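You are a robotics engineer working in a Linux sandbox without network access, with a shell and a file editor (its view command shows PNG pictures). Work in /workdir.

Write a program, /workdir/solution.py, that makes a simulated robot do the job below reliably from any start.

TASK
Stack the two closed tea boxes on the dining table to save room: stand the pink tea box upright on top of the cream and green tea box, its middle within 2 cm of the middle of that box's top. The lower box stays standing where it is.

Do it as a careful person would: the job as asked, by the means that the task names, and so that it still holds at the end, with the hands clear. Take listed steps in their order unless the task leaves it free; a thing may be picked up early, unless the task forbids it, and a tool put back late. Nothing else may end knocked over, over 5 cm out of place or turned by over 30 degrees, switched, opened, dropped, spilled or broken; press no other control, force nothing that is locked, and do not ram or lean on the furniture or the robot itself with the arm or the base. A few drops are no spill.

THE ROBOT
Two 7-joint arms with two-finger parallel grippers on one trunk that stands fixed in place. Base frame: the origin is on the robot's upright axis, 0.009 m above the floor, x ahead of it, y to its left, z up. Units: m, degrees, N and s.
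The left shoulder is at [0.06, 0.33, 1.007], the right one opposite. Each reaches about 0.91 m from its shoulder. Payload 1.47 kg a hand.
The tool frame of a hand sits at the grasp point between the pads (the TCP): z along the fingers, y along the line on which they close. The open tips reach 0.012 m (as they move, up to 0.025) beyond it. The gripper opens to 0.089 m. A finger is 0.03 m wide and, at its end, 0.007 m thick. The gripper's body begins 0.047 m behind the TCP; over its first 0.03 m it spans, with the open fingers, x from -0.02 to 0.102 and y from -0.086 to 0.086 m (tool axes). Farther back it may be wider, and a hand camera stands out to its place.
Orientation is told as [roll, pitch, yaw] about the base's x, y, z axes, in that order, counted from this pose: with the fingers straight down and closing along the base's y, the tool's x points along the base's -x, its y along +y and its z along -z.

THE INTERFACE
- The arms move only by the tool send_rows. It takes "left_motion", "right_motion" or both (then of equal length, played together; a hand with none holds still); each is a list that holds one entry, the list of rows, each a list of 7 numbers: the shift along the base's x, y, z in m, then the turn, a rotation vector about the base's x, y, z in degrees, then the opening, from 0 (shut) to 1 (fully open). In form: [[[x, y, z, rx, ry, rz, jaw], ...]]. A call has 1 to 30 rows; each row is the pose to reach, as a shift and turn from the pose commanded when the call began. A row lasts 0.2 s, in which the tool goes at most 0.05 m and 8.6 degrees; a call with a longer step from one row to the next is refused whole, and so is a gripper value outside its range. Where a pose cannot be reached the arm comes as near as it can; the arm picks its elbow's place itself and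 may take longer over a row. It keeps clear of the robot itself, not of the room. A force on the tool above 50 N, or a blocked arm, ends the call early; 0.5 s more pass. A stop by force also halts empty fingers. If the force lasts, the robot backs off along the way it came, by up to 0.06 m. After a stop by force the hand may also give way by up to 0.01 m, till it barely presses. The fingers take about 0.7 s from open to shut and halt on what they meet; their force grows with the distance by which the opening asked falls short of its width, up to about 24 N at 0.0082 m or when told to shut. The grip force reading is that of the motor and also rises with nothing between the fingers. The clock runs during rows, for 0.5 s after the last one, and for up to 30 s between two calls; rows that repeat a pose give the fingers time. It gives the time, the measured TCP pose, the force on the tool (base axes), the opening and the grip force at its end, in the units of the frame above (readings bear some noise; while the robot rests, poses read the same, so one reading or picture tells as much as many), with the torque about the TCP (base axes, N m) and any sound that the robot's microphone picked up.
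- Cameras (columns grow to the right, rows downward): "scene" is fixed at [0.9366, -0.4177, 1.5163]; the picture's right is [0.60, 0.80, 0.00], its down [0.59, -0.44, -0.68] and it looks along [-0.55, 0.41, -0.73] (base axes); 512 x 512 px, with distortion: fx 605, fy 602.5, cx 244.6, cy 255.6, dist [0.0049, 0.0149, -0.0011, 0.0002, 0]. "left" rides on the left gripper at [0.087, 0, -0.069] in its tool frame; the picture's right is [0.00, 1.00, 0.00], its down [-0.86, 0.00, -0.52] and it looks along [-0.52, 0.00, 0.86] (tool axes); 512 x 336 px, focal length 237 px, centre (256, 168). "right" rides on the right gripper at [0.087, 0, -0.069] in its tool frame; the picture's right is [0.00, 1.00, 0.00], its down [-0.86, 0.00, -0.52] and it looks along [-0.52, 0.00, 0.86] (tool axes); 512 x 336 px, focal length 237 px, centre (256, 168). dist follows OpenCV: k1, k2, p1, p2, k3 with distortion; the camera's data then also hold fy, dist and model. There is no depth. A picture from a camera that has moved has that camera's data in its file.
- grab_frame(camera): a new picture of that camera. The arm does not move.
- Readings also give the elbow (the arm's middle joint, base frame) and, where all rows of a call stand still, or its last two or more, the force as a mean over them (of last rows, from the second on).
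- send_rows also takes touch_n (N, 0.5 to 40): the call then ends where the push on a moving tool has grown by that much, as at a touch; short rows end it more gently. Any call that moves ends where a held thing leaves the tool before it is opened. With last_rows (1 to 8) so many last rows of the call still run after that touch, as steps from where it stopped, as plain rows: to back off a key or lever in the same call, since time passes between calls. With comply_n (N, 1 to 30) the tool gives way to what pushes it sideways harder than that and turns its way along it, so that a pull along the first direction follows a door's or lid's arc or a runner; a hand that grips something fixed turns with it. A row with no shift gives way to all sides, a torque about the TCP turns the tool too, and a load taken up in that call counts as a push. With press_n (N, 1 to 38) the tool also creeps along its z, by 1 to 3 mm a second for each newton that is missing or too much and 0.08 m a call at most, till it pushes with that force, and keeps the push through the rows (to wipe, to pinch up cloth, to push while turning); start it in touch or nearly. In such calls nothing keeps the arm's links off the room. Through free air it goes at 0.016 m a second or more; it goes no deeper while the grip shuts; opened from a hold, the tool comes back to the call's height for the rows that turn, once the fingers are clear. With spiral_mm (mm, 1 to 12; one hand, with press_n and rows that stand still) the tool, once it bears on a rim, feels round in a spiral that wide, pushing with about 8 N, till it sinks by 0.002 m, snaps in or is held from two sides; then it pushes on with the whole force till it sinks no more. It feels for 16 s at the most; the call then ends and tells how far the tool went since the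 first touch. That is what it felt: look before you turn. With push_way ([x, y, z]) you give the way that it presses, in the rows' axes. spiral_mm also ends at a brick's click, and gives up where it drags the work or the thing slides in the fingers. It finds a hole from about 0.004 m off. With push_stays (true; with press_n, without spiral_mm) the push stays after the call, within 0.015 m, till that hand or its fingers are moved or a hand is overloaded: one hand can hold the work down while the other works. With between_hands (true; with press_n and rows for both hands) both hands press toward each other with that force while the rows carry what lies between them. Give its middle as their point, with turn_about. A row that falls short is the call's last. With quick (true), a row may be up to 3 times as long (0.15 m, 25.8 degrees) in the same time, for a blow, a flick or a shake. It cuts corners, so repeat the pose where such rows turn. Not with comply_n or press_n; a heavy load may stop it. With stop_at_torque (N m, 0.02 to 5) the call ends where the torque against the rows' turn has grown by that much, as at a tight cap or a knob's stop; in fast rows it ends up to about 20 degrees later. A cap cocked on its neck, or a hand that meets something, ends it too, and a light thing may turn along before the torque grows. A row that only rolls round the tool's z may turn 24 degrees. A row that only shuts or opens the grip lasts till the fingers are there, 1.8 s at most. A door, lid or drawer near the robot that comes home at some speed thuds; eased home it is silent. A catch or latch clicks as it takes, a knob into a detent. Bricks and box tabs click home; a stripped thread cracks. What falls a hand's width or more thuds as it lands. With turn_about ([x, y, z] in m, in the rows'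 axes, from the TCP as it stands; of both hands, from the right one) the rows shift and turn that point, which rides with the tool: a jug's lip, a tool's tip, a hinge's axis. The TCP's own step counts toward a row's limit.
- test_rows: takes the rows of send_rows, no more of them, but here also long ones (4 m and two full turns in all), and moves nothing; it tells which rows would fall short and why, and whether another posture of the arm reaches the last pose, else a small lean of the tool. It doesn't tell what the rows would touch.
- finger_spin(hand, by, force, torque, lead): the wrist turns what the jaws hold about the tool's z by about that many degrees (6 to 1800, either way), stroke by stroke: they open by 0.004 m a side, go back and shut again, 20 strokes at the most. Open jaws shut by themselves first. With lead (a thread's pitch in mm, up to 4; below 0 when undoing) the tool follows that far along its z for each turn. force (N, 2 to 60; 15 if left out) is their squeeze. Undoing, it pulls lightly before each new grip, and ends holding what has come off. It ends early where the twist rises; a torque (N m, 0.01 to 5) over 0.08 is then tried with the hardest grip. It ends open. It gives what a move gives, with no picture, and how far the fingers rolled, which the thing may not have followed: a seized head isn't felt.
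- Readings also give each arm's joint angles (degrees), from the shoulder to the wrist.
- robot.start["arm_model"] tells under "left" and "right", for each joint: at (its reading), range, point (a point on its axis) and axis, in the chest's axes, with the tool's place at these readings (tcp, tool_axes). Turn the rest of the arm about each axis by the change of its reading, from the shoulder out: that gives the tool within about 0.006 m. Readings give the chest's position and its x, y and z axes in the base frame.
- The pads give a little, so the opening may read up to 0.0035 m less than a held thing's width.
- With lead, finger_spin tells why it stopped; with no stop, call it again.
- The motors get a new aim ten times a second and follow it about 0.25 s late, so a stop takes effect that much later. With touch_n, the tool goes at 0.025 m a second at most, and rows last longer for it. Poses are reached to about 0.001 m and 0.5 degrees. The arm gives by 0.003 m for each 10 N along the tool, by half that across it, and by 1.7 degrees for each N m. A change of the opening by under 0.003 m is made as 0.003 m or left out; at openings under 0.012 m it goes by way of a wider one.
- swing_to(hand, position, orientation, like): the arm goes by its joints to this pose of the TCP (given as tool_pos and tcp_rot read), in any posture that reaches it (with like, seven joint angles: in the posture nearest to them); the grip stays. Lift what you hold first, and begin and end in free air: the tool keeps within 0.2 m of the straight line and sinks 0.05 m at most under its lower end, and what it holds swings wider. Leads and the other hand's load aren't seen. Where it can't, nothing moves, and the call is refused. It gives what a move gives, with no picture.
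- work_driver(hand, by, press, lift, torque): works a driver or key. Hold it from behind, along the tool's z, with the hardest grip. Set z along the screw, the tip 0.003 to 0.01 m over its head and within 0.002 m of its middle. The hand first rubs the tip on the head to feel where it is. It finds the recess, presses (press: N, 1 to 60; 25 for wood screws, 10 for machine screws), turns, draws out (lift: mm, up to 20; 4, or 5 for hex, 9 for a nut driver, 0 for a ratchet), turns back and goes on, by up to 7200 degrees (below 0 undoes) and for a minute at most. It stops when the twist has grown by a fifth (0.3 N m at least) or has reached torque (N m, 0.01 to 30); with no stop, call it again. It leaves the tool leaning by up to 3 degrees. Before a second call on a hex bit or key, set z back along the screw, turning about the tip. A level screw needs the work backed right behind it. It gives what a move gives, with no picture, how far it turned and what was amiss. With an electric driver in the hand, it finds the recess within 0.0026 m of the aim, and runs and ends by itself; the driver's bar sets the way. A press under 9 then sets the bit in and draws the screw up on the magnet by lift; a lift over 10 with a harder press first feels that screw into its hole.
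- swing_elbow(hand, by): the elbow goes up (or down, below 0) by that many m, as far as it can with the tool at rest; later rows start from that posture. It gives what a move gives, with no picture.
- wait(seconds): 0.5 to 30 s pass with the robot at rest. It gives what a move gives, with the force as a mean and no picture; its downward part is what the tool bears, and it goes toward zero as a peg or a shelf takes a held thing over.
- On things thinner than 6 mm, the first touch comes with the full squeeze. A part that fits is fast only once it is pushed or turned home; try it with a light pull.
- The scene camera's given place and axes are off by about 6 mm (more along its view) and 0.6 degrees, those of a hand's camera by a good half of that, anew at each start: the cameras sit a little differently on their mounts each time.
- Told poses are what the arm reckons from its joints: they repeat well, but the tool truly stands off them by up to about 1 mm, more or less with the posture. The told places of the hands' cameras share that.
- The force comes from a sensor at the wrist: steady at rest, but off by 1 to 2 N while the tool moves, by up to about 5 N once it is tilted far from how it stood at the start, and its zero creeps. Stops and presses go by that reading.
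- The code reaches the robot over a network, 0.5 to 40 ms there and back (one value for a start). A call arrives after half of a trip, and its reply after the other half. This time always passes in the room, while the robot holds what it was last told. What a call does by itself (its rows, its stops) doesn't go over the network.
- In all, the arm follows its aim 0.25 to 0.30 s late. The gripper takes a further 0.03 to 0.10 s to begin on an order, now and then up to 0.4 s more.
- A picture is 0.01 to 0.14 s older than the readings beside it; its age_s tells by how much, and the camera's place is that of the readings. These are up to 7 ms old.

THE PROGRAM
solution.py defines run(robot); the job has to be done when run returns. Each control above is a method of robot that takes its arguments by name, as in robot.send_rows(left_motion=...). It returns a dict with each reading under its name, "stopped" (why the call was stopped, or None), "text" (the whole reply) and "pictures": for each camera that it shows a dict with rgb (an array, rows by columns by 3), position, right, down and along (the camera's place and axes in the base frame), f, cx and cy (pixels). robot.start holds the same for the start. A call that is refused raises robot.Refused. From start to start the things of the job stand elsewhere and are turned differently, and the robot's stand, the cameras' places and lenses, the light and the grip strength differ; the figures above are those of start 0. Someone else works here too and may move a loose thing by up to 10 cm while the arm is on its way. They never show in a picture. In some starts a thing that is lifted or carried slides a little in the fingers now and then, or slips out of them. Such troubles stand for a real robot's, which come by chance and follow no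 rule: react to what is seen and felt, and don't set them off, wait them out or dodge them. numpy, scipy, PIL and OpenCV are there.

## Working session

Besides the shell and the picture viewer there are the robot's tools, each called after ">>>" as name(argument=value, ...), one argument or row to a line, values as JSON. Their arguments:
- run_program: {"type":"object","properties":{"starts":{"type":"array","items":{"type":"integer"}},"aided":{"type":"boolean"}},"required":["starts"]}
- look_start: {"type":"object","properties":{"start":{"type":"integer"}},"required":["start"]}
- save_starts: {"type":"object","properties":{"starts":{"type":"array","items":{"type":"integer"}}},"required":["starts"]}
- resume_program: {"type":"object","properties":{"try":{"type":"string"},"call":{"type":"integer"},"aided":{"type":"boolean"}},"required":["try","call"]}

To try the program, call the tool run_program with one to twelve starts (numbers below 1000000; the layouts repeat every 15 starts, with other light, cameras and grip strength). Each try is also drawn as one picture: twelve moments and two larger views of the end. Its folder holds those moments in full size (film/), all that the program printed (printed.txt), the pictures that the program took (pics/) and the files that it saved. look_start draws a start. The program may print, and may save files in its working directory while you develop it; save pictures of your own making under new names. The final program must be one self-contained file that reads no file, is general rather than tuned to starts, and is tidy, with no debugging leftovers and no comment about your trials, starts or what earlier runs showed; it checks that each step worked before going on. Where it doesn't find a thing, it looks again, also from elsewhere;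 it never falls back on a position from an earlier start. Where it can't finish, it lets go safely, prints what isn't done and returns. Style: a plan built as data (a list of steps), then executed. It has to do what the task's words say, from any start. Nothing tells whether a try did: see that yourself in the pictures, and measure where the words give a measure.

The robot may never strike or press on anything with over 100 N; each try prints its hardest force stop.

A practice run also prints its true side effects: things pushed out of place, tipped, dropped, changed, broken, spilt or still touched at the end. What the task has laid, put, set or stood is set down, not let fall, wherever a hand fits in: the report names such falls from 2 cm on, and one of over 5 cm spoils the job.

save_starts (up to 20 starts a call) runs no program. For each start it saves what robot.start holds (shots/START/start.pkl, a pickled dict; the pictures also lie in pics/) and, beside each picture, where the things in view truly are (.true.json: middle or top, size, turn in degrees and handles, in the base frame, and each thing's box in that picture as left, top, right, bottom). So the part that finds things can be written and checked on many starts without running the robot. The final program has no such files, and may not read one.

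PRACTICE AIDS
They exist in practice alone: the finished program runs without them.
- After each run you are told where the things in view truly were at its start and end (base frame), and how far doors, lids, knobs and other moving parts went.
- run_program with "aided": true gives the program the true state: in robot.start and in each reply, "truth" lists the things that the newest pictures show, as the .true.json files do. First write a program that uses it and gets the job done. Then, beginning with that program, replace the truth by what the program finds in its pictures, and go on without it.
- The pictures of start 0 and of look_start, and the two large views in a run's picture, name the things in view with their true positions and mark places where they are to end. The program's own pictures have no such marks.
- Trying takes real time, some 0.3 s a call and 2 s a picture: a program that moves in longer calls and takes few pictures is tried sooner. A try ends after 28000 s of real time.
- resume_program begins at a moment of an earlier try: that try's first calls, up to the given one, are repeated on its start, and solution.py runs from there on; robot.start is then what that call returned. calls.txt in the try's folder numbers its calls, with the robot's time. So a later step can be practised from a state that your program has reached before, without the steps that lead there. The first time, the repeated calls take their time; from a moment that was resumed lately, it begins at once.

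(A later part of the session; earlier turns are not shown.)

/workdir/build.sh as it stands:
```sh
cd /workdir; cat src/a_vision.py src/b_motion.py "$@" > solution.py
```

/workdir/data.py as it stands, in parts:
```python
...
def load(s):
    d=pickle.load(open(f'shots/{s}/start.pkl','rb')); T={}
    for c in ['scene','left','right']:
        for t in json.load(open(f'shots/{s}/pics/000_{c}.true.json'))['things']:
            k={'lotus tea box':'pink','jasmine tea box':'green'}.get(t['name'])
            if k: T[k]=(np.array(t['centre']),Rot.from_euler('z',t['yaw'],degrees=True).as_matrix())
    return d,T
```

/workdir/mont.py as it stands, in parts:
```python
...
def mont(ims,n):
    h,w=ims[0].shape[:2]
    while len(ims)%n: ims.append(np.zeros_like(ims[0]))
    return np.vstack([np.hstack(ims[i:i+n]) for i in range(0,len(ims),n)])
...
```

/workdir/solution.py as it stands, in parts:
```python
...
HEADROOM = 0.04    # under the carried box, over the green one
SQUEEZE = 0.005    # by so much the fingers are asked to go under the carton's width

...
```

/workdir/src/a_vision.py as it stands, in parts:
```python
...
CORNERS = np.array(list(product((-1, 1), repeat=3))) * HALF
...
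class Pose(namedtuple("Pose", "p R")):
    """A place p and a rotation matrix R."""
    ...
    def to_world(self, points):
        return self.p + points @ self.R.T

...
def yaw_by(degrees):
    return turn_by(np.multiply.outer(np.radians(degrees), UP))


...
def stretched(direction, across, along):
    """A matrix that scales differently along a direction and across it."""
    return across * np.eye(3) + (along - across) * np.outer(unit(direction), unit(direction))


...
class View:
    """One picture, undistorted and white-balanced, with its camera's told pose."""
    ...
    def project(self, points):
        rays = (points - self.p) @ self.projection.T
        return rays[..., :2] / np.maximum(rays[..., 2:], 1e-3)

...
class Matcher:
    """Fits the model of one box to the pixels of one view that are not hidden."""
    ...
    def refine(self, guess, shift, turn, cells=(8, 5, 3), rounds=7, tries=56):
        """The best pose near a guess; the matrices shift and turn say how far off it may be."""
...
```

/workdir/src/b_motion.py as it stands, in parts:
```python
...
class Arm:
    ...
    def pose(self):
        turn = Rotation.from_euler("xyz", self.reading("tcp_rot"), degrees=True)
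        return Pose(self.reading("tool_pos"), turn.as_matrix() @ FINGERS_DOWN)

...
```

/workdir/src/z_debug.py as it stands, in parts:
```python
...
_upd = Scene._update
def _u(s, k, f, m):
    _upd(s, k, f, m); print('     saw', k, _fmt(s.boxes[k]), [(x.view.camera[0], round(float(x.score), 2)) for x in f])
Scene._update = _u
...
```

```bash
cd /workdir && wc -l src/*; sed -i 's/def _u(s, k, f, m):/def _u(s, k, f, moved):/; s/_upd(s, k, f, m);/_upd(s, k, f, moved);/' src/z_debug.py; grep -v "saw" runs/006_start5/printed.txt | cut -c1-220 | head -28
```

```text
  537 src/a_vision.py
  608 src/b_motion.py
   24 src/z_debug.py
 1169 total
[0.0] find both tea boxes ok=True cpu=1.9 
[0.0] choose hand and grasp ok=True cpu=0.0 ('right', '[ 0.3771 -0.1052  1.1178] rpy [180.   0. 180.]', 'w', 0.0887, 0.0, [0.0, 0.0, 0.0])
   grasp 0.07 lean 30 goal [ 0.6465 -0.0143  0.9106] rpy [  0.    0.  159.8] True
[7.6] post the free hand to watch ok=True cpu=0.0 ('right', '[ 0.3771 -0.1052  1.1178] rpy [180.   0. 180.]', 'w', 0.0887, 0.1, [0.0, 0.1, 0.1])
[10.0] hover over the pink box ok=True cpu=0.0 ('right', '[0.7089 0.0431 0.9582] rpy [-179.7  -29.9   68.2]', 'w', 0.0887, 0.1, [-0.1, 0.3, -0.2])
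[10.0] look at both boxes from near by ok=True cpu=0.4 ('right', '[0.7089 0.0431 0.9582] rpy [-179.7  -29.9   68.2]', 'w', 0.0887, 0.1, [-0.1, 0.3, -0.2])
[14.9] reach round the pink box ok=True cpu=0.2 ('right', '[0.7089 0.0558 0.8391] rpy [180.  -30.3  66.9]', 'w', 0.0887, 0.1, [0.1, 0.6, -0.2])
[18.3] grip the pink box ok=True cpu=0.0 ('right', '[0.7086 0.0556 0.8393] rpy [180.  -30.3  66.9]', 'w', 0.0676, 8.2, [0.1, 0.1, 1.6])
     ! 20.5 [0.7076 0.0554 0.9842] [ 0.1  0.3 -0.2] ['heard: thud', 'stopped in row 8 (right hand): the held thing left the tool; the commanded pose is now the measured one']
Could not lift the pink box: the pink box is not in the fingers.
[20.5] lift the pink box ok=False cpu=0.0 ('right', '[0.7076 0.0554 0.9842] rpy [-179.9  -30.2   66.9]', 'w', 0.0635, 0.0, [0.1, 0.3, -0.2])
[21.8] let go safely ok=True cpu=0.0 ('right', '[0.7076 0.0554 0.9842] rpy [-179.9  -30.2   66.9]', 'w', 0.0887, 0.1, [-0.1, 0.3, 0.0])
[21.8] find both tea boxes ok=True cpu=0.4 ('right', '[0.7076 0.0554 0.9842] rpy [-179.9  -30.2   66.9]', 'w', 0.0887, 0.1, [-0.1, 0.3, 0.0])
[21.8] choose hand and grasp ok=True cpu=0.0 ('right', '[0.7076 0.0554 0.9842] rpy [-179.9  -30.2   66.9]', 'w', 0.0887, 0.1, [-0.1, 0.3, 0.0])
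   grasp 0.07 lean 20 goal [ 0.6362 -0.0131  0.9121] rpy [  0.    0.  160.6] True
[21.8] post the free hand to watch ok=True cpu=0.0 ('right', '[0.7076 0.0554 0.9842] rpy [-179.9  -30.2   66.9]', 'w', 0.0887, 0.1, [-0.1, 0.3, 0.0])
[23.2] hover over the pink box ok=True cpu=0.0 ('right', '[0.7054 0.0476 0.9549] rpy [-179.9  -20.2   66.3]', 'w', 0.0887, 0.2, [-0.4, 0.2, 0.0])
[23.2] look at both boxes from near by ok=True cpu=0.3 ('right', '[0.7054 0.0476 0.9549] rpy [-179.9  -20.2   66.3]', 'w', 0.0887, 0.2, [-0.4, 0.2, 0.0])
[27.6] reach round the pink box ok=True cpu=0.2 ('right', '[0.7091 0.0576 0.8392] rpy [180.  -20.   66.7]', 'w', 0.0887, 0.0, [0.5, 0.0, 0.0])
[30.7] grip the pink box ok=True cpu=0.0 ('right', '[0.7094 0.0575 0.8396] rpy [180.  -20.   66.7]', 'w', 0.0676, 7.7, [-0.1, -0.1, 0.3])
     ! 32.3 [0.7089 0.0564 0.9277] [-0.3 -0.1 -0.3] ['stopped in row 5 (right hand): the held thing left the tool; the commanded pose is now the measured one']
Could not lift the pink box: the pink box is not in the fingers.
[32.3] lift the pink box ok=False cpu=0.0 ('right', '[0.7089 0.0564 0.9277] rpy [-179.9  -19.8   66.6]', 'w', 0.0648, 0.0, [-0.3, -0.1, -0.3])
[34.4] let go safely ok=True cpu=0.0 ('right', '[0.7082 0.0542 0.9551] rpy [-179.9  -19.9   66.6]', 'w', 0.0887, 0.0, [0.3, 0.3, 0.0])
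[34.4] find both tea boxes ok=True cpu=0.4 ('right', '[0.7082 0.0542 0.9551] rpy [-179.9  -19.9   66.6]', 'w', 0.0887, 0.0, [0.3, 0.3, 0.0])
[34.4] choose hand and grasp ok=True cpu=0.0 ('right', '[0.7082 0.0542 0.9551] rpy [-179.9  -19.9   66.6]', 'w', 0.0887, 0.0, [0.3, 0.3, 0.0])
   grasp 0.07 lean 20 goal [ 0.6356 -0.0133  0.9122] rpy [  0.    0.  160.4] True
[34.4] post the free hand to watch ok=True cpu=0.0 ('right', '[0.7082 0.0542 0.9551] rpy [-179.9  -19.9   66.6]', 'w', 0.0887, 0.0, [0.3, 0.3, 0.0])
```

```bash
cd /workdir && cat >> src/z_debug.py <<'E'
_run = run
def run(robot):
    import contextlib
    with open('log.txt', 'w') as f, contextlib.redirect_stdout(f):
        _run(robot)
    print(''.join(l for l in open('log.txt') if l.startswith(('Could', 'Done', 'Not'))))
E
sh build.sh src/z_debug.py
```

```text
(no output)
```

>>> run_program(
  starts=[0,1,2,3,4,5],
)

```text
start 0: the program ran to its end; ended at 37 s after 37 calls; force stops 0; side effects: none; picture: runs/007_start0/film.png
truly, at the start (base frame, m): lotus tea box middle [0.618, -0.166, 0.786], turned 120.0 degrees; jasmine tea box middle [0.761, -0.08, 0.786], turned -96.0 degrees
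truly, at the end (base frame, m): lotus tea box middle [0.763, -0.081, 0.896], turned 174.0 degrees; jasmine tea box middle [0.761, -0.08, 0.786], turned -96.0 degrees; chilli salt jar lid middle [0.931, -0.098, 0.815], turned -141.0 degrees; chilli salt jar middle [0.931, -0.098, 0.775], turned -141.0 degrees; tissue packet middle [0.809, -0.263, 0.751], turned -51.0 degrees; celadon tea cup middle [0.961, -0.228, 0.754], turned -141.0 degrees; celadon tea cup middle [1.015, -0.184, 0.754], turned -141.0 degrees; celadon tea cup middle [1.006, -0.282, 0.754], turned -141.0 degrees
Done: the pink box stands on the green one, 3 mm from the middle of its top.

start 1: the program ran to its end; ended at 33 s after 37 calls; force stops 0; side effects: none; picture: runs/007_start1/film.png
truly, at the start (base frame, m): lotus tea box middle [0.644, 0.012, 0.796], turned 102.0 degrees; jasmine tea box middle [0.799, 0.001, 0.796], turned 120.0 degrees
truly, at the end (base frame, m): lotus tea box middle [0.801, 0.005, 0.906], turned 119.0 degrees; jasmine tea box middle [0.799, 0.0, 0.796], turned 120.0 degrees; chilli salt jar lid middle [0.905, 0.016, 0.824], turned -135.0 degrees; chilli salt jar middle [0.905, 0.016, 0.785], turned -135.0 degrees; tissue packet middle [0.799, -0.161, 0.761], turned -45.0 degrees; celadon tea cup middle [0.947, -0.112, 0.763], turned -135.0 degrees; celadon tea cup middle [0.997, -0.062, 0.763], turned -135.0 degrees; celadon tea cup middle [0.997, -0.161, 0.763], turned -135.0 degrees; celadon tea cup middle [1.046, -0.112, 0.763], turned -135.0 degrees; wiping cloth middle [0.956, 0.289, 0.744], its own corners [[0.93, 0.429, 0.744], [0.817, 0.268, 0.744], [0.98, 0.154, 0.744], [1.092, 0.316, 0.744]], 100% lying open
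Done: the pink box stands on the green one, 4 mm from the middle of its top.

start 2: the program ran to its end; ended at 50 s after 54 calls; force stops 0; side effects: none; picture: runs/007_start2/film.png
truly, at the start (base frame, m): lotus tea box middle [0.714, -0.185, 0.802], turned -16.0 degrees; jasmine tea box middle [0.832, 0.023, 0.802], turned 143.0 degrees
truly, at the end (base frame, m): lotus tea box middle [0.833, 0.024, 0.912], turned -38.0 degrees; jasmine tea box middle [0.832, 0.023, 0.802], turned 143.0 degrees; chilli salt jar lid middle [0.918, -0.167, 0.831], turned -142.0 degrees; chilli salt jar middle [0.918, -0.167, 0.791], turned -142.0 degrees; wiping cloth middle [1.0, 0.098, 0.75], its own corners [[0.991, 0.241, 0.75], [0.86, 0.094, 0.75], [1.008, -0.039, 0.75], [1.139, 0.109, 0.75]], 100% lying open
Could not lift the pink box: the pink box is not in the fingers.
Done: the pink box stands on the green one, 0 mm from the middle of its top.

start 3: the program ran to its end; ended at 35 s after 37 calls; force stops 0; side effects: none; picture: runs/007_start3/film.png
truly, at the start (base frame, m): lotus tea box middle [0.666, 0.102, 0.794], turned 170.0 degrees; jasmine tea box middle [0.806, 0.152, 0.794], turned -52.0 degrees
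truly, at the end (base frame, m): lotus tea box middle [0.807, 0.153, 0.904], turned 128.0 degrees; jasmine tea box middle [0.805, 0.152, 0.794], turned -52.0 degrees; chilli salt jar lid middle [0.917, 0.042, 0.823], turned -132.0 degrees; chilli salt jar middle [0.917, 0.042, 0.783], turned -132.0 degrees; wiping cloth middle [0.954, 0.317, 0.742], its own corners [[0.92, 0.456, 0.742], [0.816, 0.289, 0.742], [0.984, 0.184, 0.742], [1.088, 0.351, 0.742]], 100% lying open; celadon tea cup middle [1.012, -0.031, 0.762], turned -132.0 degrees; celadon tea cup middle [0.965, -0.083, 0.762], turned -132.0 degrees; tissue packet middle [0.819, -0.14, 0.759], turned -42.0 degrees
Done: the pink box stands on the green one, 0 mm from the middle of its top.

start 4: the program ran to its end; ended at 36 s after 38 calls; force stops 0; side effects: none; picture: runs/007_start4/film.png
truly, at the start (base frame, m): lotus tea box middle [0.804, -0.166, 0.79], turned -138.0 degrees; jasmine tea box middle [0.628, -0.149, 0.79], turned -178.0 degrees
truly, at the end (base frame, m): lotus tea box middle [0.627, -0.148, 0.9], turned -179.0 degrees; jasmine tea box middle [0.628, -0.149, 0.79], turned -178.0 degrees; tissue packet middle [0.816, -0.286, 0.755], turned -49.0 degrees; chilli salt jar lid middle [0.934, -0.118, 0.819], turned -139.0 degrees; chilli salt jar middle [0.934, -0.118, 0.779], turned -139.0 degrees
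Done: the pink box stands on the green one, 1 mm from the middle of its top.

start 5: the program ran to its end; ended at 33 s after 37 calls; force stops 0; side effects: none; picture: runs/007_start5/film.png
truly, at the start (base frame, m): lotus tea box middle [0.708, 0.06, 0.805], turned 157.0 degrees; jasmine tea box middle [0.634, -0.014, 0.805], turned -139.0 degrees
truly, at the end (base frame, m): lotus tea box middle [0.634, -0.011, 0.915], turned 159.0 degrees; jasmine tea box middle [0.634, -0.014, 0.805], turned -139.0 degrees; chilli salt jar lid middle [0.913, -0.016, 0.833], turned -136.0 degrees; tissue packet middle [0.805, -0.191, 0.77], turned -46.0 degrees; chilli salt jar middle [0.913, -0.016, 0.794], turned -136.0 degrees
Done: the pink box stands on the green one, 4 mm from the middle of its top.
```

```bash
cd /workdir && sed -n '/grip the/,$p' runs/007_start1/log.txt | cut -c1-190; echo; sed -n '/grip the/,$p' runs/007_start2/log.txt | cut -c1-190 | head -8
```

```text
[17.9] grip the pink box ok=True cpu=0.0 ('left', '[0.6423 0.0203 0.8264] rpy [-179.9  -59.9  -77.5]', 'w', 0.0528, 6.7, [0.6, -0.2, 0.6])
     saw pink [0.6444 0.009  0.9435] rpy [  0.4   3.7 102.5] [('s', 0.73), ('l', 0.92), ('r', 0.77)]
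     saw green [0.8009 0.0009 0.7939] rpy [  0.    0.  120.9] [('s', 0.76), ('l', 0.83), ('r', 0.76)]
[20.1] lift the pink box ok=True cpu=0.4 ('left', '[0.642  0.0197 0.9753] rpy [179.9 -59.9 -77.4]', 'w', 0.0528, 6.7, [0.4, -0.1, -0.9])
     saw pink [ 0.8017 -0.0001  0.9425] rpy [  0.7   0.5 120.6] [('s', 0.78), ('l', 0.91), ('r', 0.75)]
     saw green [0.8019 0.0003 0.7925] rpy [  0.    0.  121.8] [('s', 0.71), ('r', 0.75)]
[22.5] carry the pink box over its goal ok=True cpu=0.4 ('left', '[0.7962 0.0086 0.9773] rpy [-179.2  -56.2  -59.8]', 'w', 0.0528, 6.5, [0.3, -0.6, -0.8])
     ! 27.0 [0.797  0.0081 0.9387] [ 0.4 -0.4 -1.1] ["stopped in row 8 (left hand): the force on the tool changed by as much as was asked; the commanded pose now lies on the row's line"]
     saw pink [0.8018 0.0021 0.9044] rpy [ -0.2  -1.2 120.5] [('s', 0.77), ('l', 0.83), ('r', 0.79)]
     saw green [0.8016 0.0006 0.793 ] rpy [  0.    0.  122.7] [('r', 0.79)]
[27.0] set the pink box down ok=True cpu=0.5 ('left', '[0.797  0.0081 0.9387] rpy [-177.6  -55.6  -61.1]', 'w', 0.0528, 7.4, [0.4, -0.4, -1.1])
[31.8] let go and clear the hand ok=True cpu=0.0 ('left', '[0.7831 0.0301 1.0578] rpy [-177.5  -55.5  -61.2]', 'w', 0.0889, 0.1, [0.2, -0.3, -0.5])
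     saw green [0.8017 0.0006 0.7928] rpy [  0.    0.  122.3] [('s', 0.55), ('r', 0.78)]
     saw pink [0.8023 0.0048 0.9032] rpy [ -0.   -0.  119.7] [('s', 0.83), ('l', 0.92), ('r', 0.81)]
[33.3] check the stack ok=True cpu=0.4 ('left', '[0.783  0.0298 1.0581] rpy [-177.6  -55.6  -61.2]', 'w', 0.0889, 0.1, [0.2, -0.4, -0.3])
Done: the pink box stands on the green one, 4 mm from the middle of its top.

[19.8] grip the pink box ok=True cpu=0.0 ('left', '[ 0.7068 -0.185   0.8308] rpy [-179.8  -59.9  -16.7]', 'w', 0.0531, 7.8, [-2.2, 1.9, 3.5])
     ! 22.3 [ 0.7067 -0.185   0.9779] [-2.7  2.1  0.9] ['heard: thud', 'stopped in row 8 (left hand): the held thing left the tool; the commanded pose is now the measured one']
Could not lift the pink box: the pink box is not in the fingers.
[22.3] lift the pink box ok=False cpu=0.0 ('left', '[ 0.7067 -0.185   0.9779] rpy [-179.7  -59.8  -16.8]', 'w', 0.0496, 0.0, [-2.7, 2.1, 0.9])
[23.7] let go safely ok=True cpu=0.0 ('left', '[ 0.7067 -0.1849  0.9779] rpy [-179.7  -59.8  -16.8]', 'w', 0.0888, 0.0, [-2.6, 2.1, 0.8])
     saw green [0.8332 0.0217 0.7993] rpy [  0.    0.  141.9] [('s', 0.87), ('l', 0.86), ('r', 0.68)]
     saw pink [ 0.7502 -0.1705  0.8007] rpy [  0.    0.  -24.8] [('s', 0.83), ('l', 0.93), ('r', 0.76)]
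[23.7] find both tea boxes ok=True cpu=0.4 ('left', '[ 0.7067 -0.1849  0.9779] rpy [-179.7  -59.8  -16.8]', 'w', 0.0888, 0.0, [-2.6, 2.1, 0.8])
```

View /workdir/runs/007_start2/film.png

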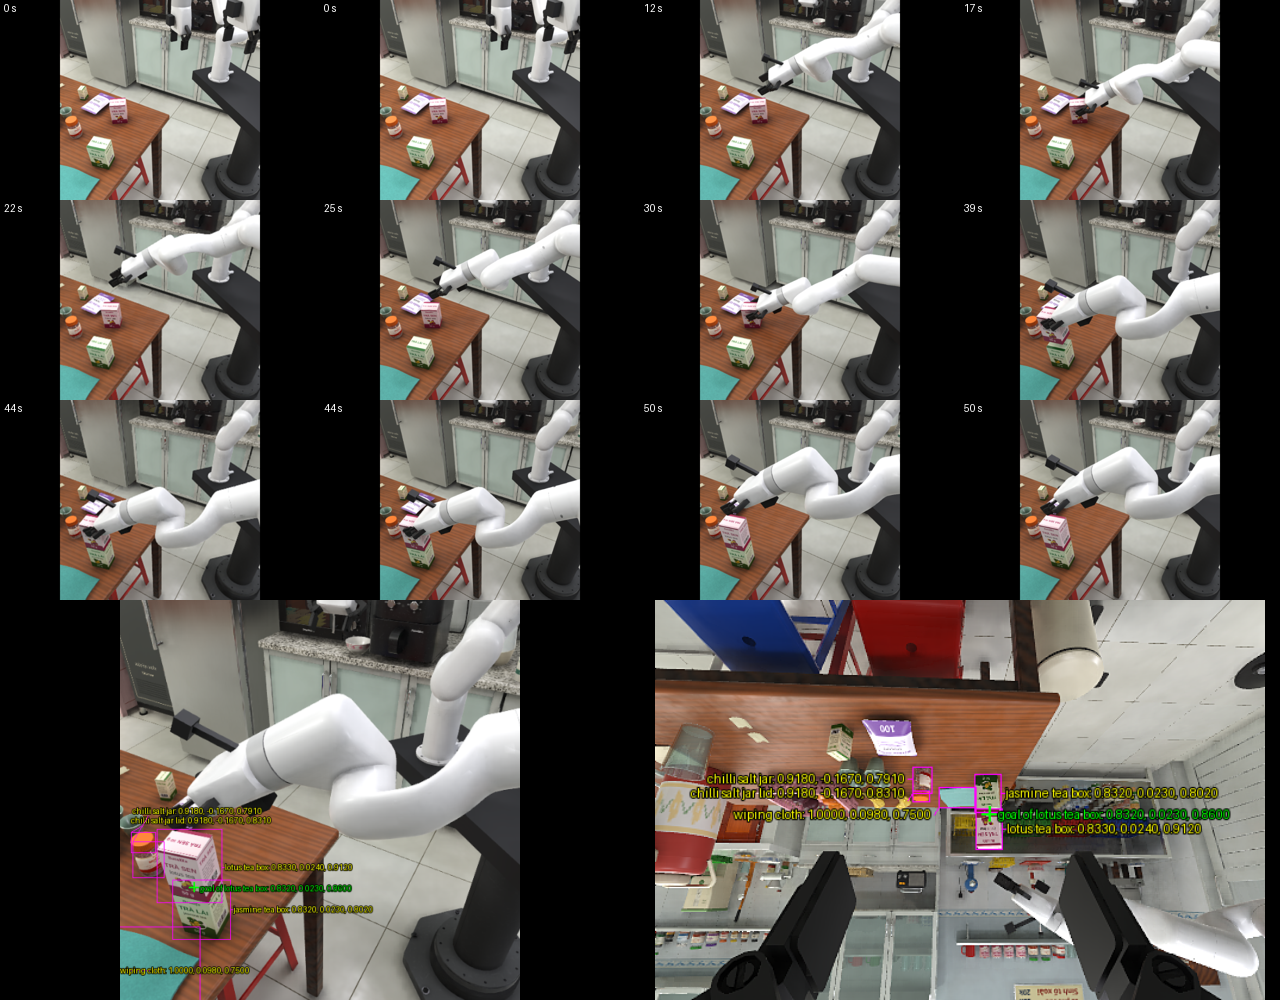

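```bash
cd /workdir && sh build.sh src/z_debug.py && sed -i 's/^SQUEEZE = 0.005/SQUEEZE = 0.016/' solution.py
```

```text
(no output)
```

>>> run_program(
  starts=[1,2,5],
)

```text
start 1: the program ran to its end; ended at 71 s after 100 calls; force stops 0; side effects: none; picture: runs/008_start1/film.png
truly, at the start (base frame, m): lotus tea box middle [0.644, 0.012, 0.796], turned 102.0 degrees; jasmine tea box middle [0.799, 0.001, 0.796], turned 120.0 degrees
truly, at the end (base frame, m): lotus tea box middle [0.799, 0.007, 0.906], turned 122.0 degrees; jasmine tea box middle [0.798, 0.004, 0.796], turned 120.0 degrees; chilli salt jar lid middle [0.905, 0.016, 0.824], turned -135.0 degrees; chilli salt jar middle [0.905, 0.016, 0.785], turned -135.0 degrees; tissue packet middle [0.799, -0.161, 0.761], turned -45.0 degrees; celadon tea cup middle [0.947, -0.112, 0.763], turned -135.0 degrees; celadon tea cup middle [0.997, -0.062, 0.763], turned -135.0 degrees; celadon tea cup middle [0.997, -0.161, 0.763], turned -135.0 degrees; celadon tea cup middle [1.046, -0.112, 0.763], turned -135.0 degrees; wiping cloth middle [0.956, 0.289, 0.744], its own corners [[0.93, 0.429, 0.744], [0.817, 0.268, 0.744], [0.98, 0.154, 0.744], [1.092, 0.316, 0.744]], 100% lying open
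Could not check the stack: the pink box does not stand on the middle of the green one.
Done: the pink box stands on the green one, 4 mm from the middle of its top.

start 2: the program ran to its end; ended at 35 s after 37 calls; force stops 0; side effects: none; picture: runs/008_start2/film.png
truly, at the start (base frame, m): lotus tea box middle [0.714, -0.185, 0.802], turned -16.0 degrees; jasmine tea box middle [0.832, 0.023, 0.802], turned 143.0 degrees
truly, at the end (base frame, m): lotus tea box middle [0.831, 0.028, 0.912], turned -38.0 degrees; jasmine tea box middle [0.832, 0.023, 0.802], turned 143.0 degrees; chilli salt jar lid middle [0.918, -0.167, 0.831], turned -142.0 degrees; chilli salt jar middle [0.918, -0.167, 0.791], turned -142.0 degrees; wiping cloth middle [1.0, 0.098, 0.75], its own corners [[0.991, 0.241, 0.75], [0.86, 0.094, 0.75], [1.008, -0.039, 0.75], [1.139, 0.109, 0.75]], 100% lying open
Done: the pink box stands on the green one, 5 mm from the middle of its top.

start 5: the program ran to its end; ended at 45 s after 54 calls; force stops 0; side effects: none; picture: runs/008_start5/film.png
truly, at the start (base frame, m): lotus tea box middle [0.708, 0.06, 0.805], turned 157.0 degrees; jasmine tea box middle [0.634, -0.014, 0.805], turned -139.0 degrees
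truly, at the end (base frame, m): lotus tea box middle [0.636, -0.011, 0.915], turned 147.0 degrees; jasmine tea box middle [0.634, -0.014, 0.805], turned -139.0 degrees; chilli salt jar lid middle [0.913, -0.016, 0.833], turned -136.0 degrees; tissue packet middle [0.805, -0.191, 0.77], turned -46.0 degrees; chilli salt jar middle [0.913, -0.016, 0.794], turned -136.0 degrees
Could not lift the pink box: the pink box is not in the fingers.
Done: the pink box stands on the green one, 3 mm from the middle of its top.
```

```bash
cd /workdir && for s in 1 2 5; do d=$(ls -d runs/*_start$s | tail -1); sed -n '/grip the/,$p' $d/log.txt | grep -v "saw green" | cut -c1-170 | head -5; echo; done
```

```text
[18.0] grip the pink box ok=True cpu=0.0 ('left', '[0.6428 0.0195 0.8266] rpy [-179.9  -60.   -77.2]', 'w', 0.0499, 24.0, [0.3, 0.1, 1.3])
     saw pink [0.6455 0.0105 0.9417] rpy [  0.    3.  102.9] [('s', 0.68), ('l', 0.87), ('r', 0.75)]
[20.2] lift the pink box ok=True cpu=0.4 ('left', '[0.6427 0.0192 0.9753] rpy [180.  -59.9 -77.2]', 'w', 0.0497, 23.8, [0.4, -0.1, -1.2])
     saw pink [0.7994 0.0003 0.9435] rpy [  0.8  -1.1 120.4] [('s', 0.65), ('l', 0.86), ('r', 0.77)]
[22.6] carry the pink box over its goal ok=True cpu=0.4 ('left', '[0.7962 0.007  0.9783] rpy [179.9 -56.8 -59.5]', 'w', 0.0497, 23.6, [0.2, -0.5, -1.2])

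[19.5] grip the pink box ok=True cpu=0.0 ('left', '[ 0.707  -0.1849  0.8313] rpy [180.  -59.9 -16. ]', 'w', 0.0515, 20.8, [-3.2, 2.6, 2.0])
     saw pink [ 0.719  -0.1888  0.947 ] rpy [ -0.1  -4.6 -15.9] [('s', 0.76), ('l', 0.9), ('r', 0.74)]
[21.7] lift the pink box ok=True cpu=0.4 ('left', '[ 0.7077 -0.184   0.9789] rpy [179.9 -59.9 -15.9]', 'w', 0.0515, 20.6, [-2.6, 2.1, 0.1])
     saw pink [0.8336 0.0196 0.9436] rpy [ -0.2  -0.5 -37.9] [('s', 0.78), ('l', 0.83), ('r', 0.76)]
[24.6] carry the pink box over its goal ok=True cpu=0.4 ('left', '[0.8264 0.028  0.9815] rpy [179.9 -55.3 -37.9]', 'w', 0.0515, 21.0, [-2.3, 1.7, 0.2])

[17.7] grip the pink box ok=True cpu=0.0 ('right', '[0.7077 0.0564 0.8398] rpy [179.5 -29.8  67.5]', 'w', 0.0657, 21.5, [0.8, 0.3, 2.1])
     ! 19.8 [0.7074 0.0559 0.9771] [ 0.   0.4 -0.2] ['heard: thud', 'stopped in row 8 (right hand): the held thing left the tool; the commanded pose is now the measured o
Could not lift the pink box: the pink box is not in the fingers.
[19.8] lift the pink box ok=False cpu=0.0 ('right', '[0.7074 0.0559 0.9771] rpy [179.6 -29.7  67.4]', 'w', 0.0539, 0.0, [0.0, 0.4, -0.2])
[21.1] let go safely ok=True cpu=0.0 ('right', '[0.7073 0.0559 0.9772] rpy [179.6 -29.7  67.4]', 'w', 0.0887, 0.1, [-0.1, 0.4, -0.1])
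```

```bash
cd /workdir && sed -n '/carry the/,$p' runs/008_start1/log.txt | cut -c1-175 | head -42
```

```text
[22.6] carry the pink box over its goal ok=True cpu=0.4 ('left', '[0.7962 0.007  0.9783] rpy [179.9 -56.8 -59.5]', 'w', 0.0497, 23.6, [0.2, -0.5, -1.2])
     ! 27.7 [0.7978 0.0072 0.9361] [-0.1 -0.3 -1.2] ["stopped in row 10 (left hand): the force on the tool changed by as much as was asked; the commanded pose now lies on the 
     saw pink [0.7975 0.0106 0.8946] rpy [ -0.    2.3 120.4] [('s', 0.68), ('l', 0.84), ('r', 0.79)]
     saw green [0.8014 0.0011 0.7932] rpy [  0.    0.  122.9] [('r', 0.77)]
     saw pink [0.7969 0.0065 0.9429] rpy [ -0.1   0.1 120.7] [('s', 0.68), ('l', 0.85), ('r', 0.77)]
     saw green [0.8015 0.0011 0.7929] rpy [  0.    0.  121.8] [('s', 0.68), ('r', 0.74)]
     saw pink [0.8023 0.0016 0.9436] rpy [ -0.4   0.3 120.6] [('s', 0.67), ('l', 0.84), ('r', 0.73)]
     saw green [0.8017 0.0012 0.7928] rpy [  0.    0.  120.9] [('s', 0.65), ('r', 0.75)]
     ! 37.7 [ 0.8073 -0.0093  0.9369] [ 0.4 -0.2 -0.1] ["stopped in row 13 (left hand): the force on the tool changed by as much as was asked; the commanded pose now lies on t
     ! 38.9 [ 0.8077 -0.0099  0.9362] [ 0.3 -0.4  0.4] ["stopped in row 3 (left hand): the force on the tool changed by as much as was asked; the commanded pose now lies on th
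     saw pink [0.8013 0.0032 0.8955] rpy [ -0.2  -0.1 120.7] [('s', 0.63), ('l', 0.85), ('r', 0.76)]
     saw green [0.8016 0.0013 0.7929] rpy [  0.    0.  122.9] [('r', 0.79)]
[38.9] set the pink box down ok=True cpu=1.8 ('left', '[ 0.8077 -0.0099  0.9362] rpy [-179.3  -55.2  -59.1]', 'w', 0.0497, 23.4, [0.3, -0.4, 0.4])
[43.8] let go and clear the hand ok=True cpu=0.0 ('left', '[0.7936 0.0116 1.0463] rpy [-179.3  -55.3  -58.5]', 'w', 0.0889, 0.0, [0.0, -0.2, -0.5])
     saw green [0.8017 0.0014 0.793 ] rpy [  0.    0.  122.5] [('s', 0.54), ('r', 0.79)]
     saw pink [ 0.8126 -0.0125  0.9034] rpy [ -0.   -0.  122.4] [('s', 0.74), ('l', 0.66), ('r', 0.78)]
Could not check the stack: the pink box does not stand on the middle of the green one.
[45.3] check the stack ok=False cpu=0.4 ('left', '[0.7936 0.0117 1.0468] rpy [-179.3  -55.3  -58.6]', 'w', 0.0889, 0.1, [0.1, -0.2, -0.3])
[45.3] let go safely ok=True cpu=0.0 ('left', '[0.7936 0.0117 1.0468] rpy [-179.3  -55.3  -58.6]', 'w', 0.0889, 0.1, [0.1, -0.2, -0.3])
     saw green [0.8017 0.0015 0.7929] rpy [  0.    0.  122.1] [('s', 0.6), ('r', 0.78)]
     saw pink [ 0.8116 -0.0132  0.9033] rpy [ -0.   -0.  121.4] [('s', 0.73), ('l', 0.87), ('r', 0.78)]
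[45.3] find both tea boxes ok=True cpu=0.4 ('left', '[0.7936 0.0117 1.0468] rpy [-179.3  -55.3  -58.6]', 'w', 0.0889, 0.1, [0.1, -0.2, -0.3])
[45.3] choose hand and grasp ok=True cpu=0.0 ('left', '[0.7936 0.0117 1.0468] rpy [-179.3  -55.3  -58.6]', 'w', 0.0889, 0.1, [0.1, -0.2, -0.3])
   grasp 0.055 lean 60 goal [0.8017 0.0015 0.9029] rpy [  0.    0.  122.1] True
[45.3] post the free hand to watch ok=True cpu=0.0 ('left', '[0.7936 0.0117 1.0468] rpy [-179.3  -55.3  -58.6]', 'w', 0.0889, 0.1, [0.1, -0.2, -0.3])
[47.1] hover over the pink box ok=True cpu=0.0 ('left', '[0.7938 0.0155 1.054 ] rpy [180.  -59.9 -58.5]', 'w', 0.0889, 0.1, [0.2, -0.1, -0.5])
     saw green [0.8015 0.0014 0.7929] rpy [  0.    0.  122.1] [('s', 0.6), ('r', 0.77)]
     saw pink [ 0.8116 -0.0131  0.9032] rpy [ -0.   -0.  121.5] [('s', 0.74), ('l', 0.82), ('r', 0.78)]
[47.1] look at both boxes from near by ok=True cpu=0.4 ('left', '[0.7938 0.0155 1.054 ] rpy [180.  -59.9 -58.5]', 'w', 0.0889, 0.1, [0.2, -0.1, -0.5])
     saw pink [ 0.8116 -0.0134  0.9032] rpy [ -0.   -0.  121.7] [('s', 0.67), ('l', 0.88), ('r', 0.75)]
[51.9] reach round the pink box ok=True cpu=0.2 ('left', '[ 0.8078 -0.0065  0.9357] rpy [179.9 -59.9 -58.4]', 'w', 0.0889, 0.0, [0.0, -0.4, 0.0])
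[54.5] grip the pink box ok=True cpu=0.0 ('left', '[ 0.8076 -0.0065  0.9357] rpy [179.9 -59.9 -58.5]', 'w', 0.0491, 24.0, [0.5, -0.7, 0.4])
     saw pink [ 0.8137 -0.0165  0.9434] rpy [  0.5   6.1 121.4] [('s', 0.67), ('l', 0.87), ('r', 0.74)]
     saw green [0.8016 0.0014 0.7923] rpy [  0.    0.  121.1] [('s', 0.65), ('r', 0.73)]
[55.7] lift the pink box ok=True cpu=0.4 ('left', '[ 0.808  -0.0059  0.9755] rpy [180.  -60.2 -58.4]', 'w', 0.0491, 23.8, [-0.5, -0.2, -0.6])
     saw pink [0.7993 0.0052 0.9414] rpy [ -0.   -3.  121.9] [('s', 0.66), ('l', 0.84), ('r', 0.74)]
     saw green [0.8014 0.0017 0.7929] rpy [  0.   0. 122.] [('s', 0.7), ('r', 0.73)]
     saw pink [ 0.8053 -0.0032  0.9426] rpy [  0.1   1.1 122.2] [('s', 0.66), ('l', 0.84), ('r', 0.75)]
     saw green [0.8019 0.0016 0.792 ] rpy [  0.    0.  121.8] [('s', 0.71), ('r', 0.73)]
     saw pink [0.8014 0.0014 0.9413] rpy [  0.1  -2.2 122.4] [('s', 0.64), ('l', 0.83), ('r', 0.75)]
     saw green [0.8023 0.0015 0.7913] rpy [  0.    0.  121.8] [('s', 0.71), ('r', 0.73)]
[59.5] carry the pink box over its goal ok=True cpu=1.2 ('left', '[0.7952 0.0103 0.9763] rpy [-179.1  -55.8  -58.5]', 'w', 0.0491, 24.1, [0.3, -0.3, -0.5])
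```

```bash
cd /workdir && cat > dbg.py <<'E'
import sys,json,glob; sys.path.insert(0,'src')
from a_vision import *; from mont import mont,Image
np.set_printoptions(precision=4,suppress=True,linewidth=150)
def view(f):
    p=json.load(open(f[:-3]+'json')); p['rgb']=np.array(Image.open(f).convert('RGB')); return View(f.split('_')[-1][:-4],p)
def draw(v,pose,im=None,col=(0,255,255)):
    im=v.rgb.clip(0,255).astype(np.uint8) if im is None else im
    c=v.project(pose.to_world(CORNERS))
    for i in range(8):
        for b in(1,2,4):
            if not i&b: cv2.line(im,tuple((c[i]*16).clip(-1e5,1e5).astype(int).tolist()),tuple((c[i|b]*16).clip(-1e5,1e5).astype(int).tolist()),col,1,cv2.LINE_AA,4)
    return im
def pad(im): return np.pad(im,((0,512-len(im)),(0,0),(0,0)))
def rpy(R): return Rotation.from_matrix(R).as_euler('xyz',degrees=True).round(1)
E
grep -n "grab" runs/008_start1/calls.txt | awk '{print $1,$2}' | cut -d: -f2 | tr '\n' ';' | cut -c1-500
cat > t7.py <<'E'
from dbg import *
L=[l.split() for l in open('runs/008_start1/calls.txt')]
ims=[]
for l in L:
  if l[3]=='grab_frame' and 38.8<float(l[1])<40.5:
    f=glob.glob(f'runs/008_start1/pics/{int(l[0]):03d}_*.png')[0]; v=view(f); R=yaw_by(120.7)
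    m=Matcher(v,'pink',v.fingers); s=m.refine(Pose(np.array([.806,-.005,.9]),R),np.eye(3)*.008,stretched(R[:,1],.01,.1))
    print(f,s.pose.p,rpy(s.pose.R),s.score,v.p); ims.append(pad(draw(v,s.pose)))
Image.fromarray(mont(ims,3)).save('v.png')
E
python3 t7.py
```

```text
1 0.0;2 0.1;3 0.1;7 10.5;8 10.5;9 10.6;12 15.2;13 15.3;14 15.3;18 20.2;19 20.3;20 20.3;23 22.6;24 22.6;25 22.7;28 27.7;29 27.8;30 27.8;34 30.5;35 30.6;36 30.6;39 31.9;40 32.0;41 32.0;45 39.0;46 39.0;47 39.0;52 45.3;53 45.4;54 45.4;55 45.8;56 45.8;57 45.8;60 47.2;61 47.2;62 47.3;65 52.0;66 52.0;67 52.0;71 55.7;72 55.7;73 55.8;76 57.1;77 57.1;78 57.2;81 58.3;82 58.3;83 58.4;86 59.5;87 59.5;88 59.6;91 64.5;92 64.5;93 64.6;98 71.0;99 71.0;100 71.0;Traceback (most recent call last):
  File "/workdir/t7.py", line 6, in <module>
    f=glob.glob(f'runs/008_start1/pics/{int(l[0]):03d}_*.png')[0]; v=view(f); R=yaw_by(120.7)
      ~~~~~~~~~~~~~~~~~~~~~~~~~~~~~~~~~~~~~~~~~~~~~~~~~~~~~~~~^^^
IndexError: list index out of range
```

View /workdir/v.png

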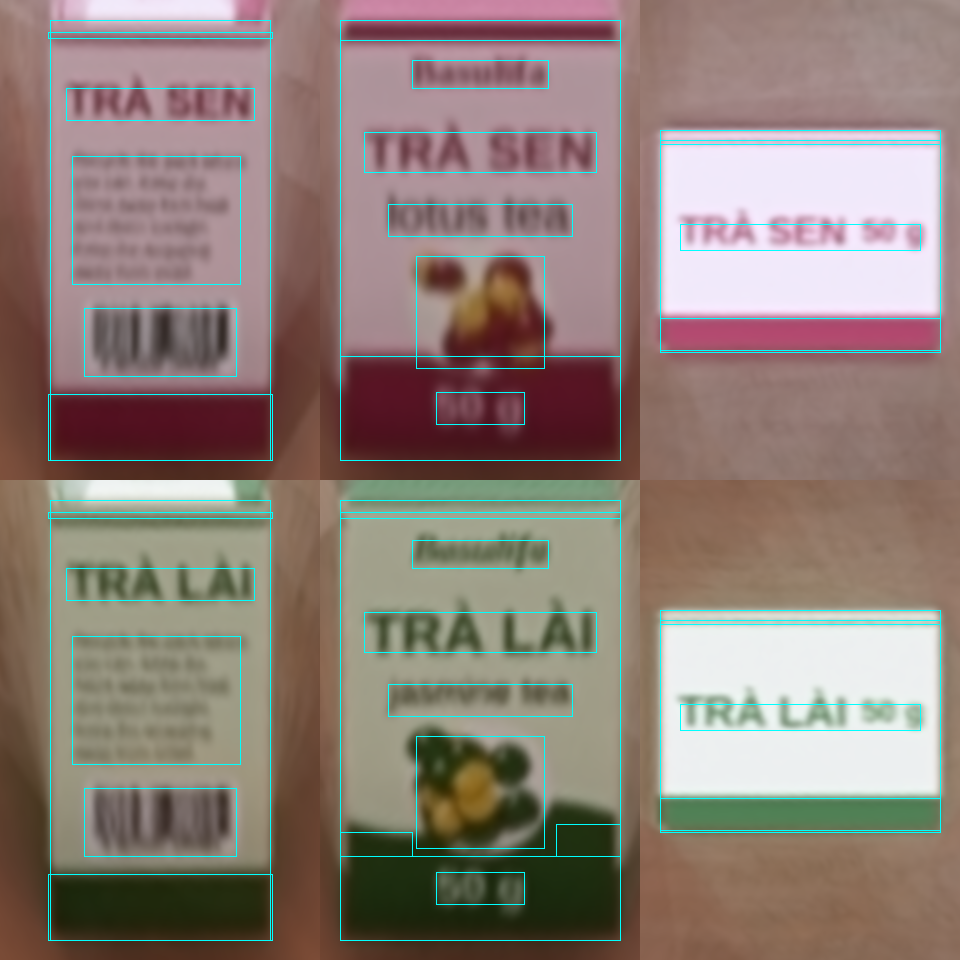

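```bash
cd /workdir && ls runs/008_start1/pics/*.png | xargs -n1 basename | tr '\n' ' '; rm v.png; sed -i 's/38.8<float(l\[1\])<40.5/27.5<float(l[1])<28/; s/\[.806,-.005,.9\]/[.8,.005,.9]/' t7.py; python3 t7.py
```

```text
000_left.png 000_right.png 000_scene.png 001_scene.png 002_left.png 003_right.png 008_scene.png 009_left.png 010_right.png 013_scene.png 014_left.png 015_right.png 019_scene.png 020_left.png 021_right.png 024_scene.png 025_left.png 026_right.png 030_scene.png 031_left.png 032_right.png 036_scene.png 037_left.png 038_right.png 041_scene.png 042_left.png 043_right.png 048_scene.png 049_left.png 050_right.png 056_scene.png 057_left.png 058_right.png 059_scene.png 060_left.png 061_right.png 064_scene.png 065_left.png 066_right.png 069_scene.png 070_left.png 071_right.png 075_scene.png 076_left.png 077_right.png 080_scene.png 081_left.png 082_right.png 085_scene.png 086_left.png 087_right.png 090_scene.png 091_left.png 092_right.png 095_scene.png 096_left.png 097_right.png 103_scene.png 104_left.png 105_right.png Traceback (most recent call last):
  File "/workdir/t7.py", line 6, in <module>
    f=glob.glob(f'runs/008_start1/pics/{int(l[0]):03d}_*.png')[0]; v=view(f); R=yaw_by(120.7)
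      ~~~~~~~~~~~~~~~~~~~~~~~~~~~~~~~~~~~~~~~~~~~~~~~~~~~~~~~~^^^
IndexError: list index out of range
```

```bash
cd /workdir && cat > t7.py <<'E'
from dbg import *
ims=[]
for n in (48,49,50):
    f=glob.glob(f'runs/008_start1/pics/{n:03d}_*.png')[0]; v=view(f); R=yaw_by(120.7)
    m=Matcher(v,'pink',v.fingers)
    for k in range(4):
        s=m.refine(Pose(np.array([.801,.003,.9]),R),np.eye(3)*.006,stretched(R[:,1],.01,.08))
        print(f,s.pose.p,rpy(s.pose.R),round(s.score,3))
    ims.append(pad(draw(v,s.pose)))
Image.fromarray(mont(ims,3)).save('v.png')
E
python3 t7.py
```

```text
runs/008_start1/pics/048_scene.png [ 0.806  -0.017   0.9105] [  1.4  -3.1 120.9] 0.423
runs/008_start1/pics/048_scene.png [ 0.8026 -0.0264  0.891 ] [  0.4  -3.9 120.4] 0.432
runs/008_start1/pics/048_scene.png [ 0.8051 -0.0195  0.9057] [  1.   -3.7 120.5] 0.428
runs/008_start1/pics/048_scene.png [ 0.8045 -0.021   0.9028] [  0.7  -3.6 121. ] 0.429
runs/008_start1/pics/049_left.png [0.8011 0.0032 0.8936] [  0.4   0.1 120.7] 0.844
runs/008_start1/pics/049_left.png [ 0.8038 -0.0008  0.8938] [  0.1  -1.1 120.7] 0.84
runs/008_start1/pics/049_left.png [0.8005 0.0054 0.8941] [ -0.5  -2.5 121.1] 0.84
runs/008_start1/pics/049_left.png [0.8007 0.0045 0.8938] [ -0.   -1.4 120.8] 0.844
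runs/008_start1/pics/050_right.png [ 0.8176 -0.0134  0.9055] [  0.4  -2.6 121.1] 0.486
runs/008_start1/pics/050_right.png [ 0.8178 -0.0133  0.9055] [  0.3  -2.6 120.9] 0.485
runs/008_start1/pics/050_right.png [ 0.8173 -0.0138  0.9057] [  0.2  -2.5 120.7] 0.485
runs/008_start1/pics/050_right.png [ 0.8168 -0.0139  0.9058] [  0.3  -2.6 121. ] 0.485
```

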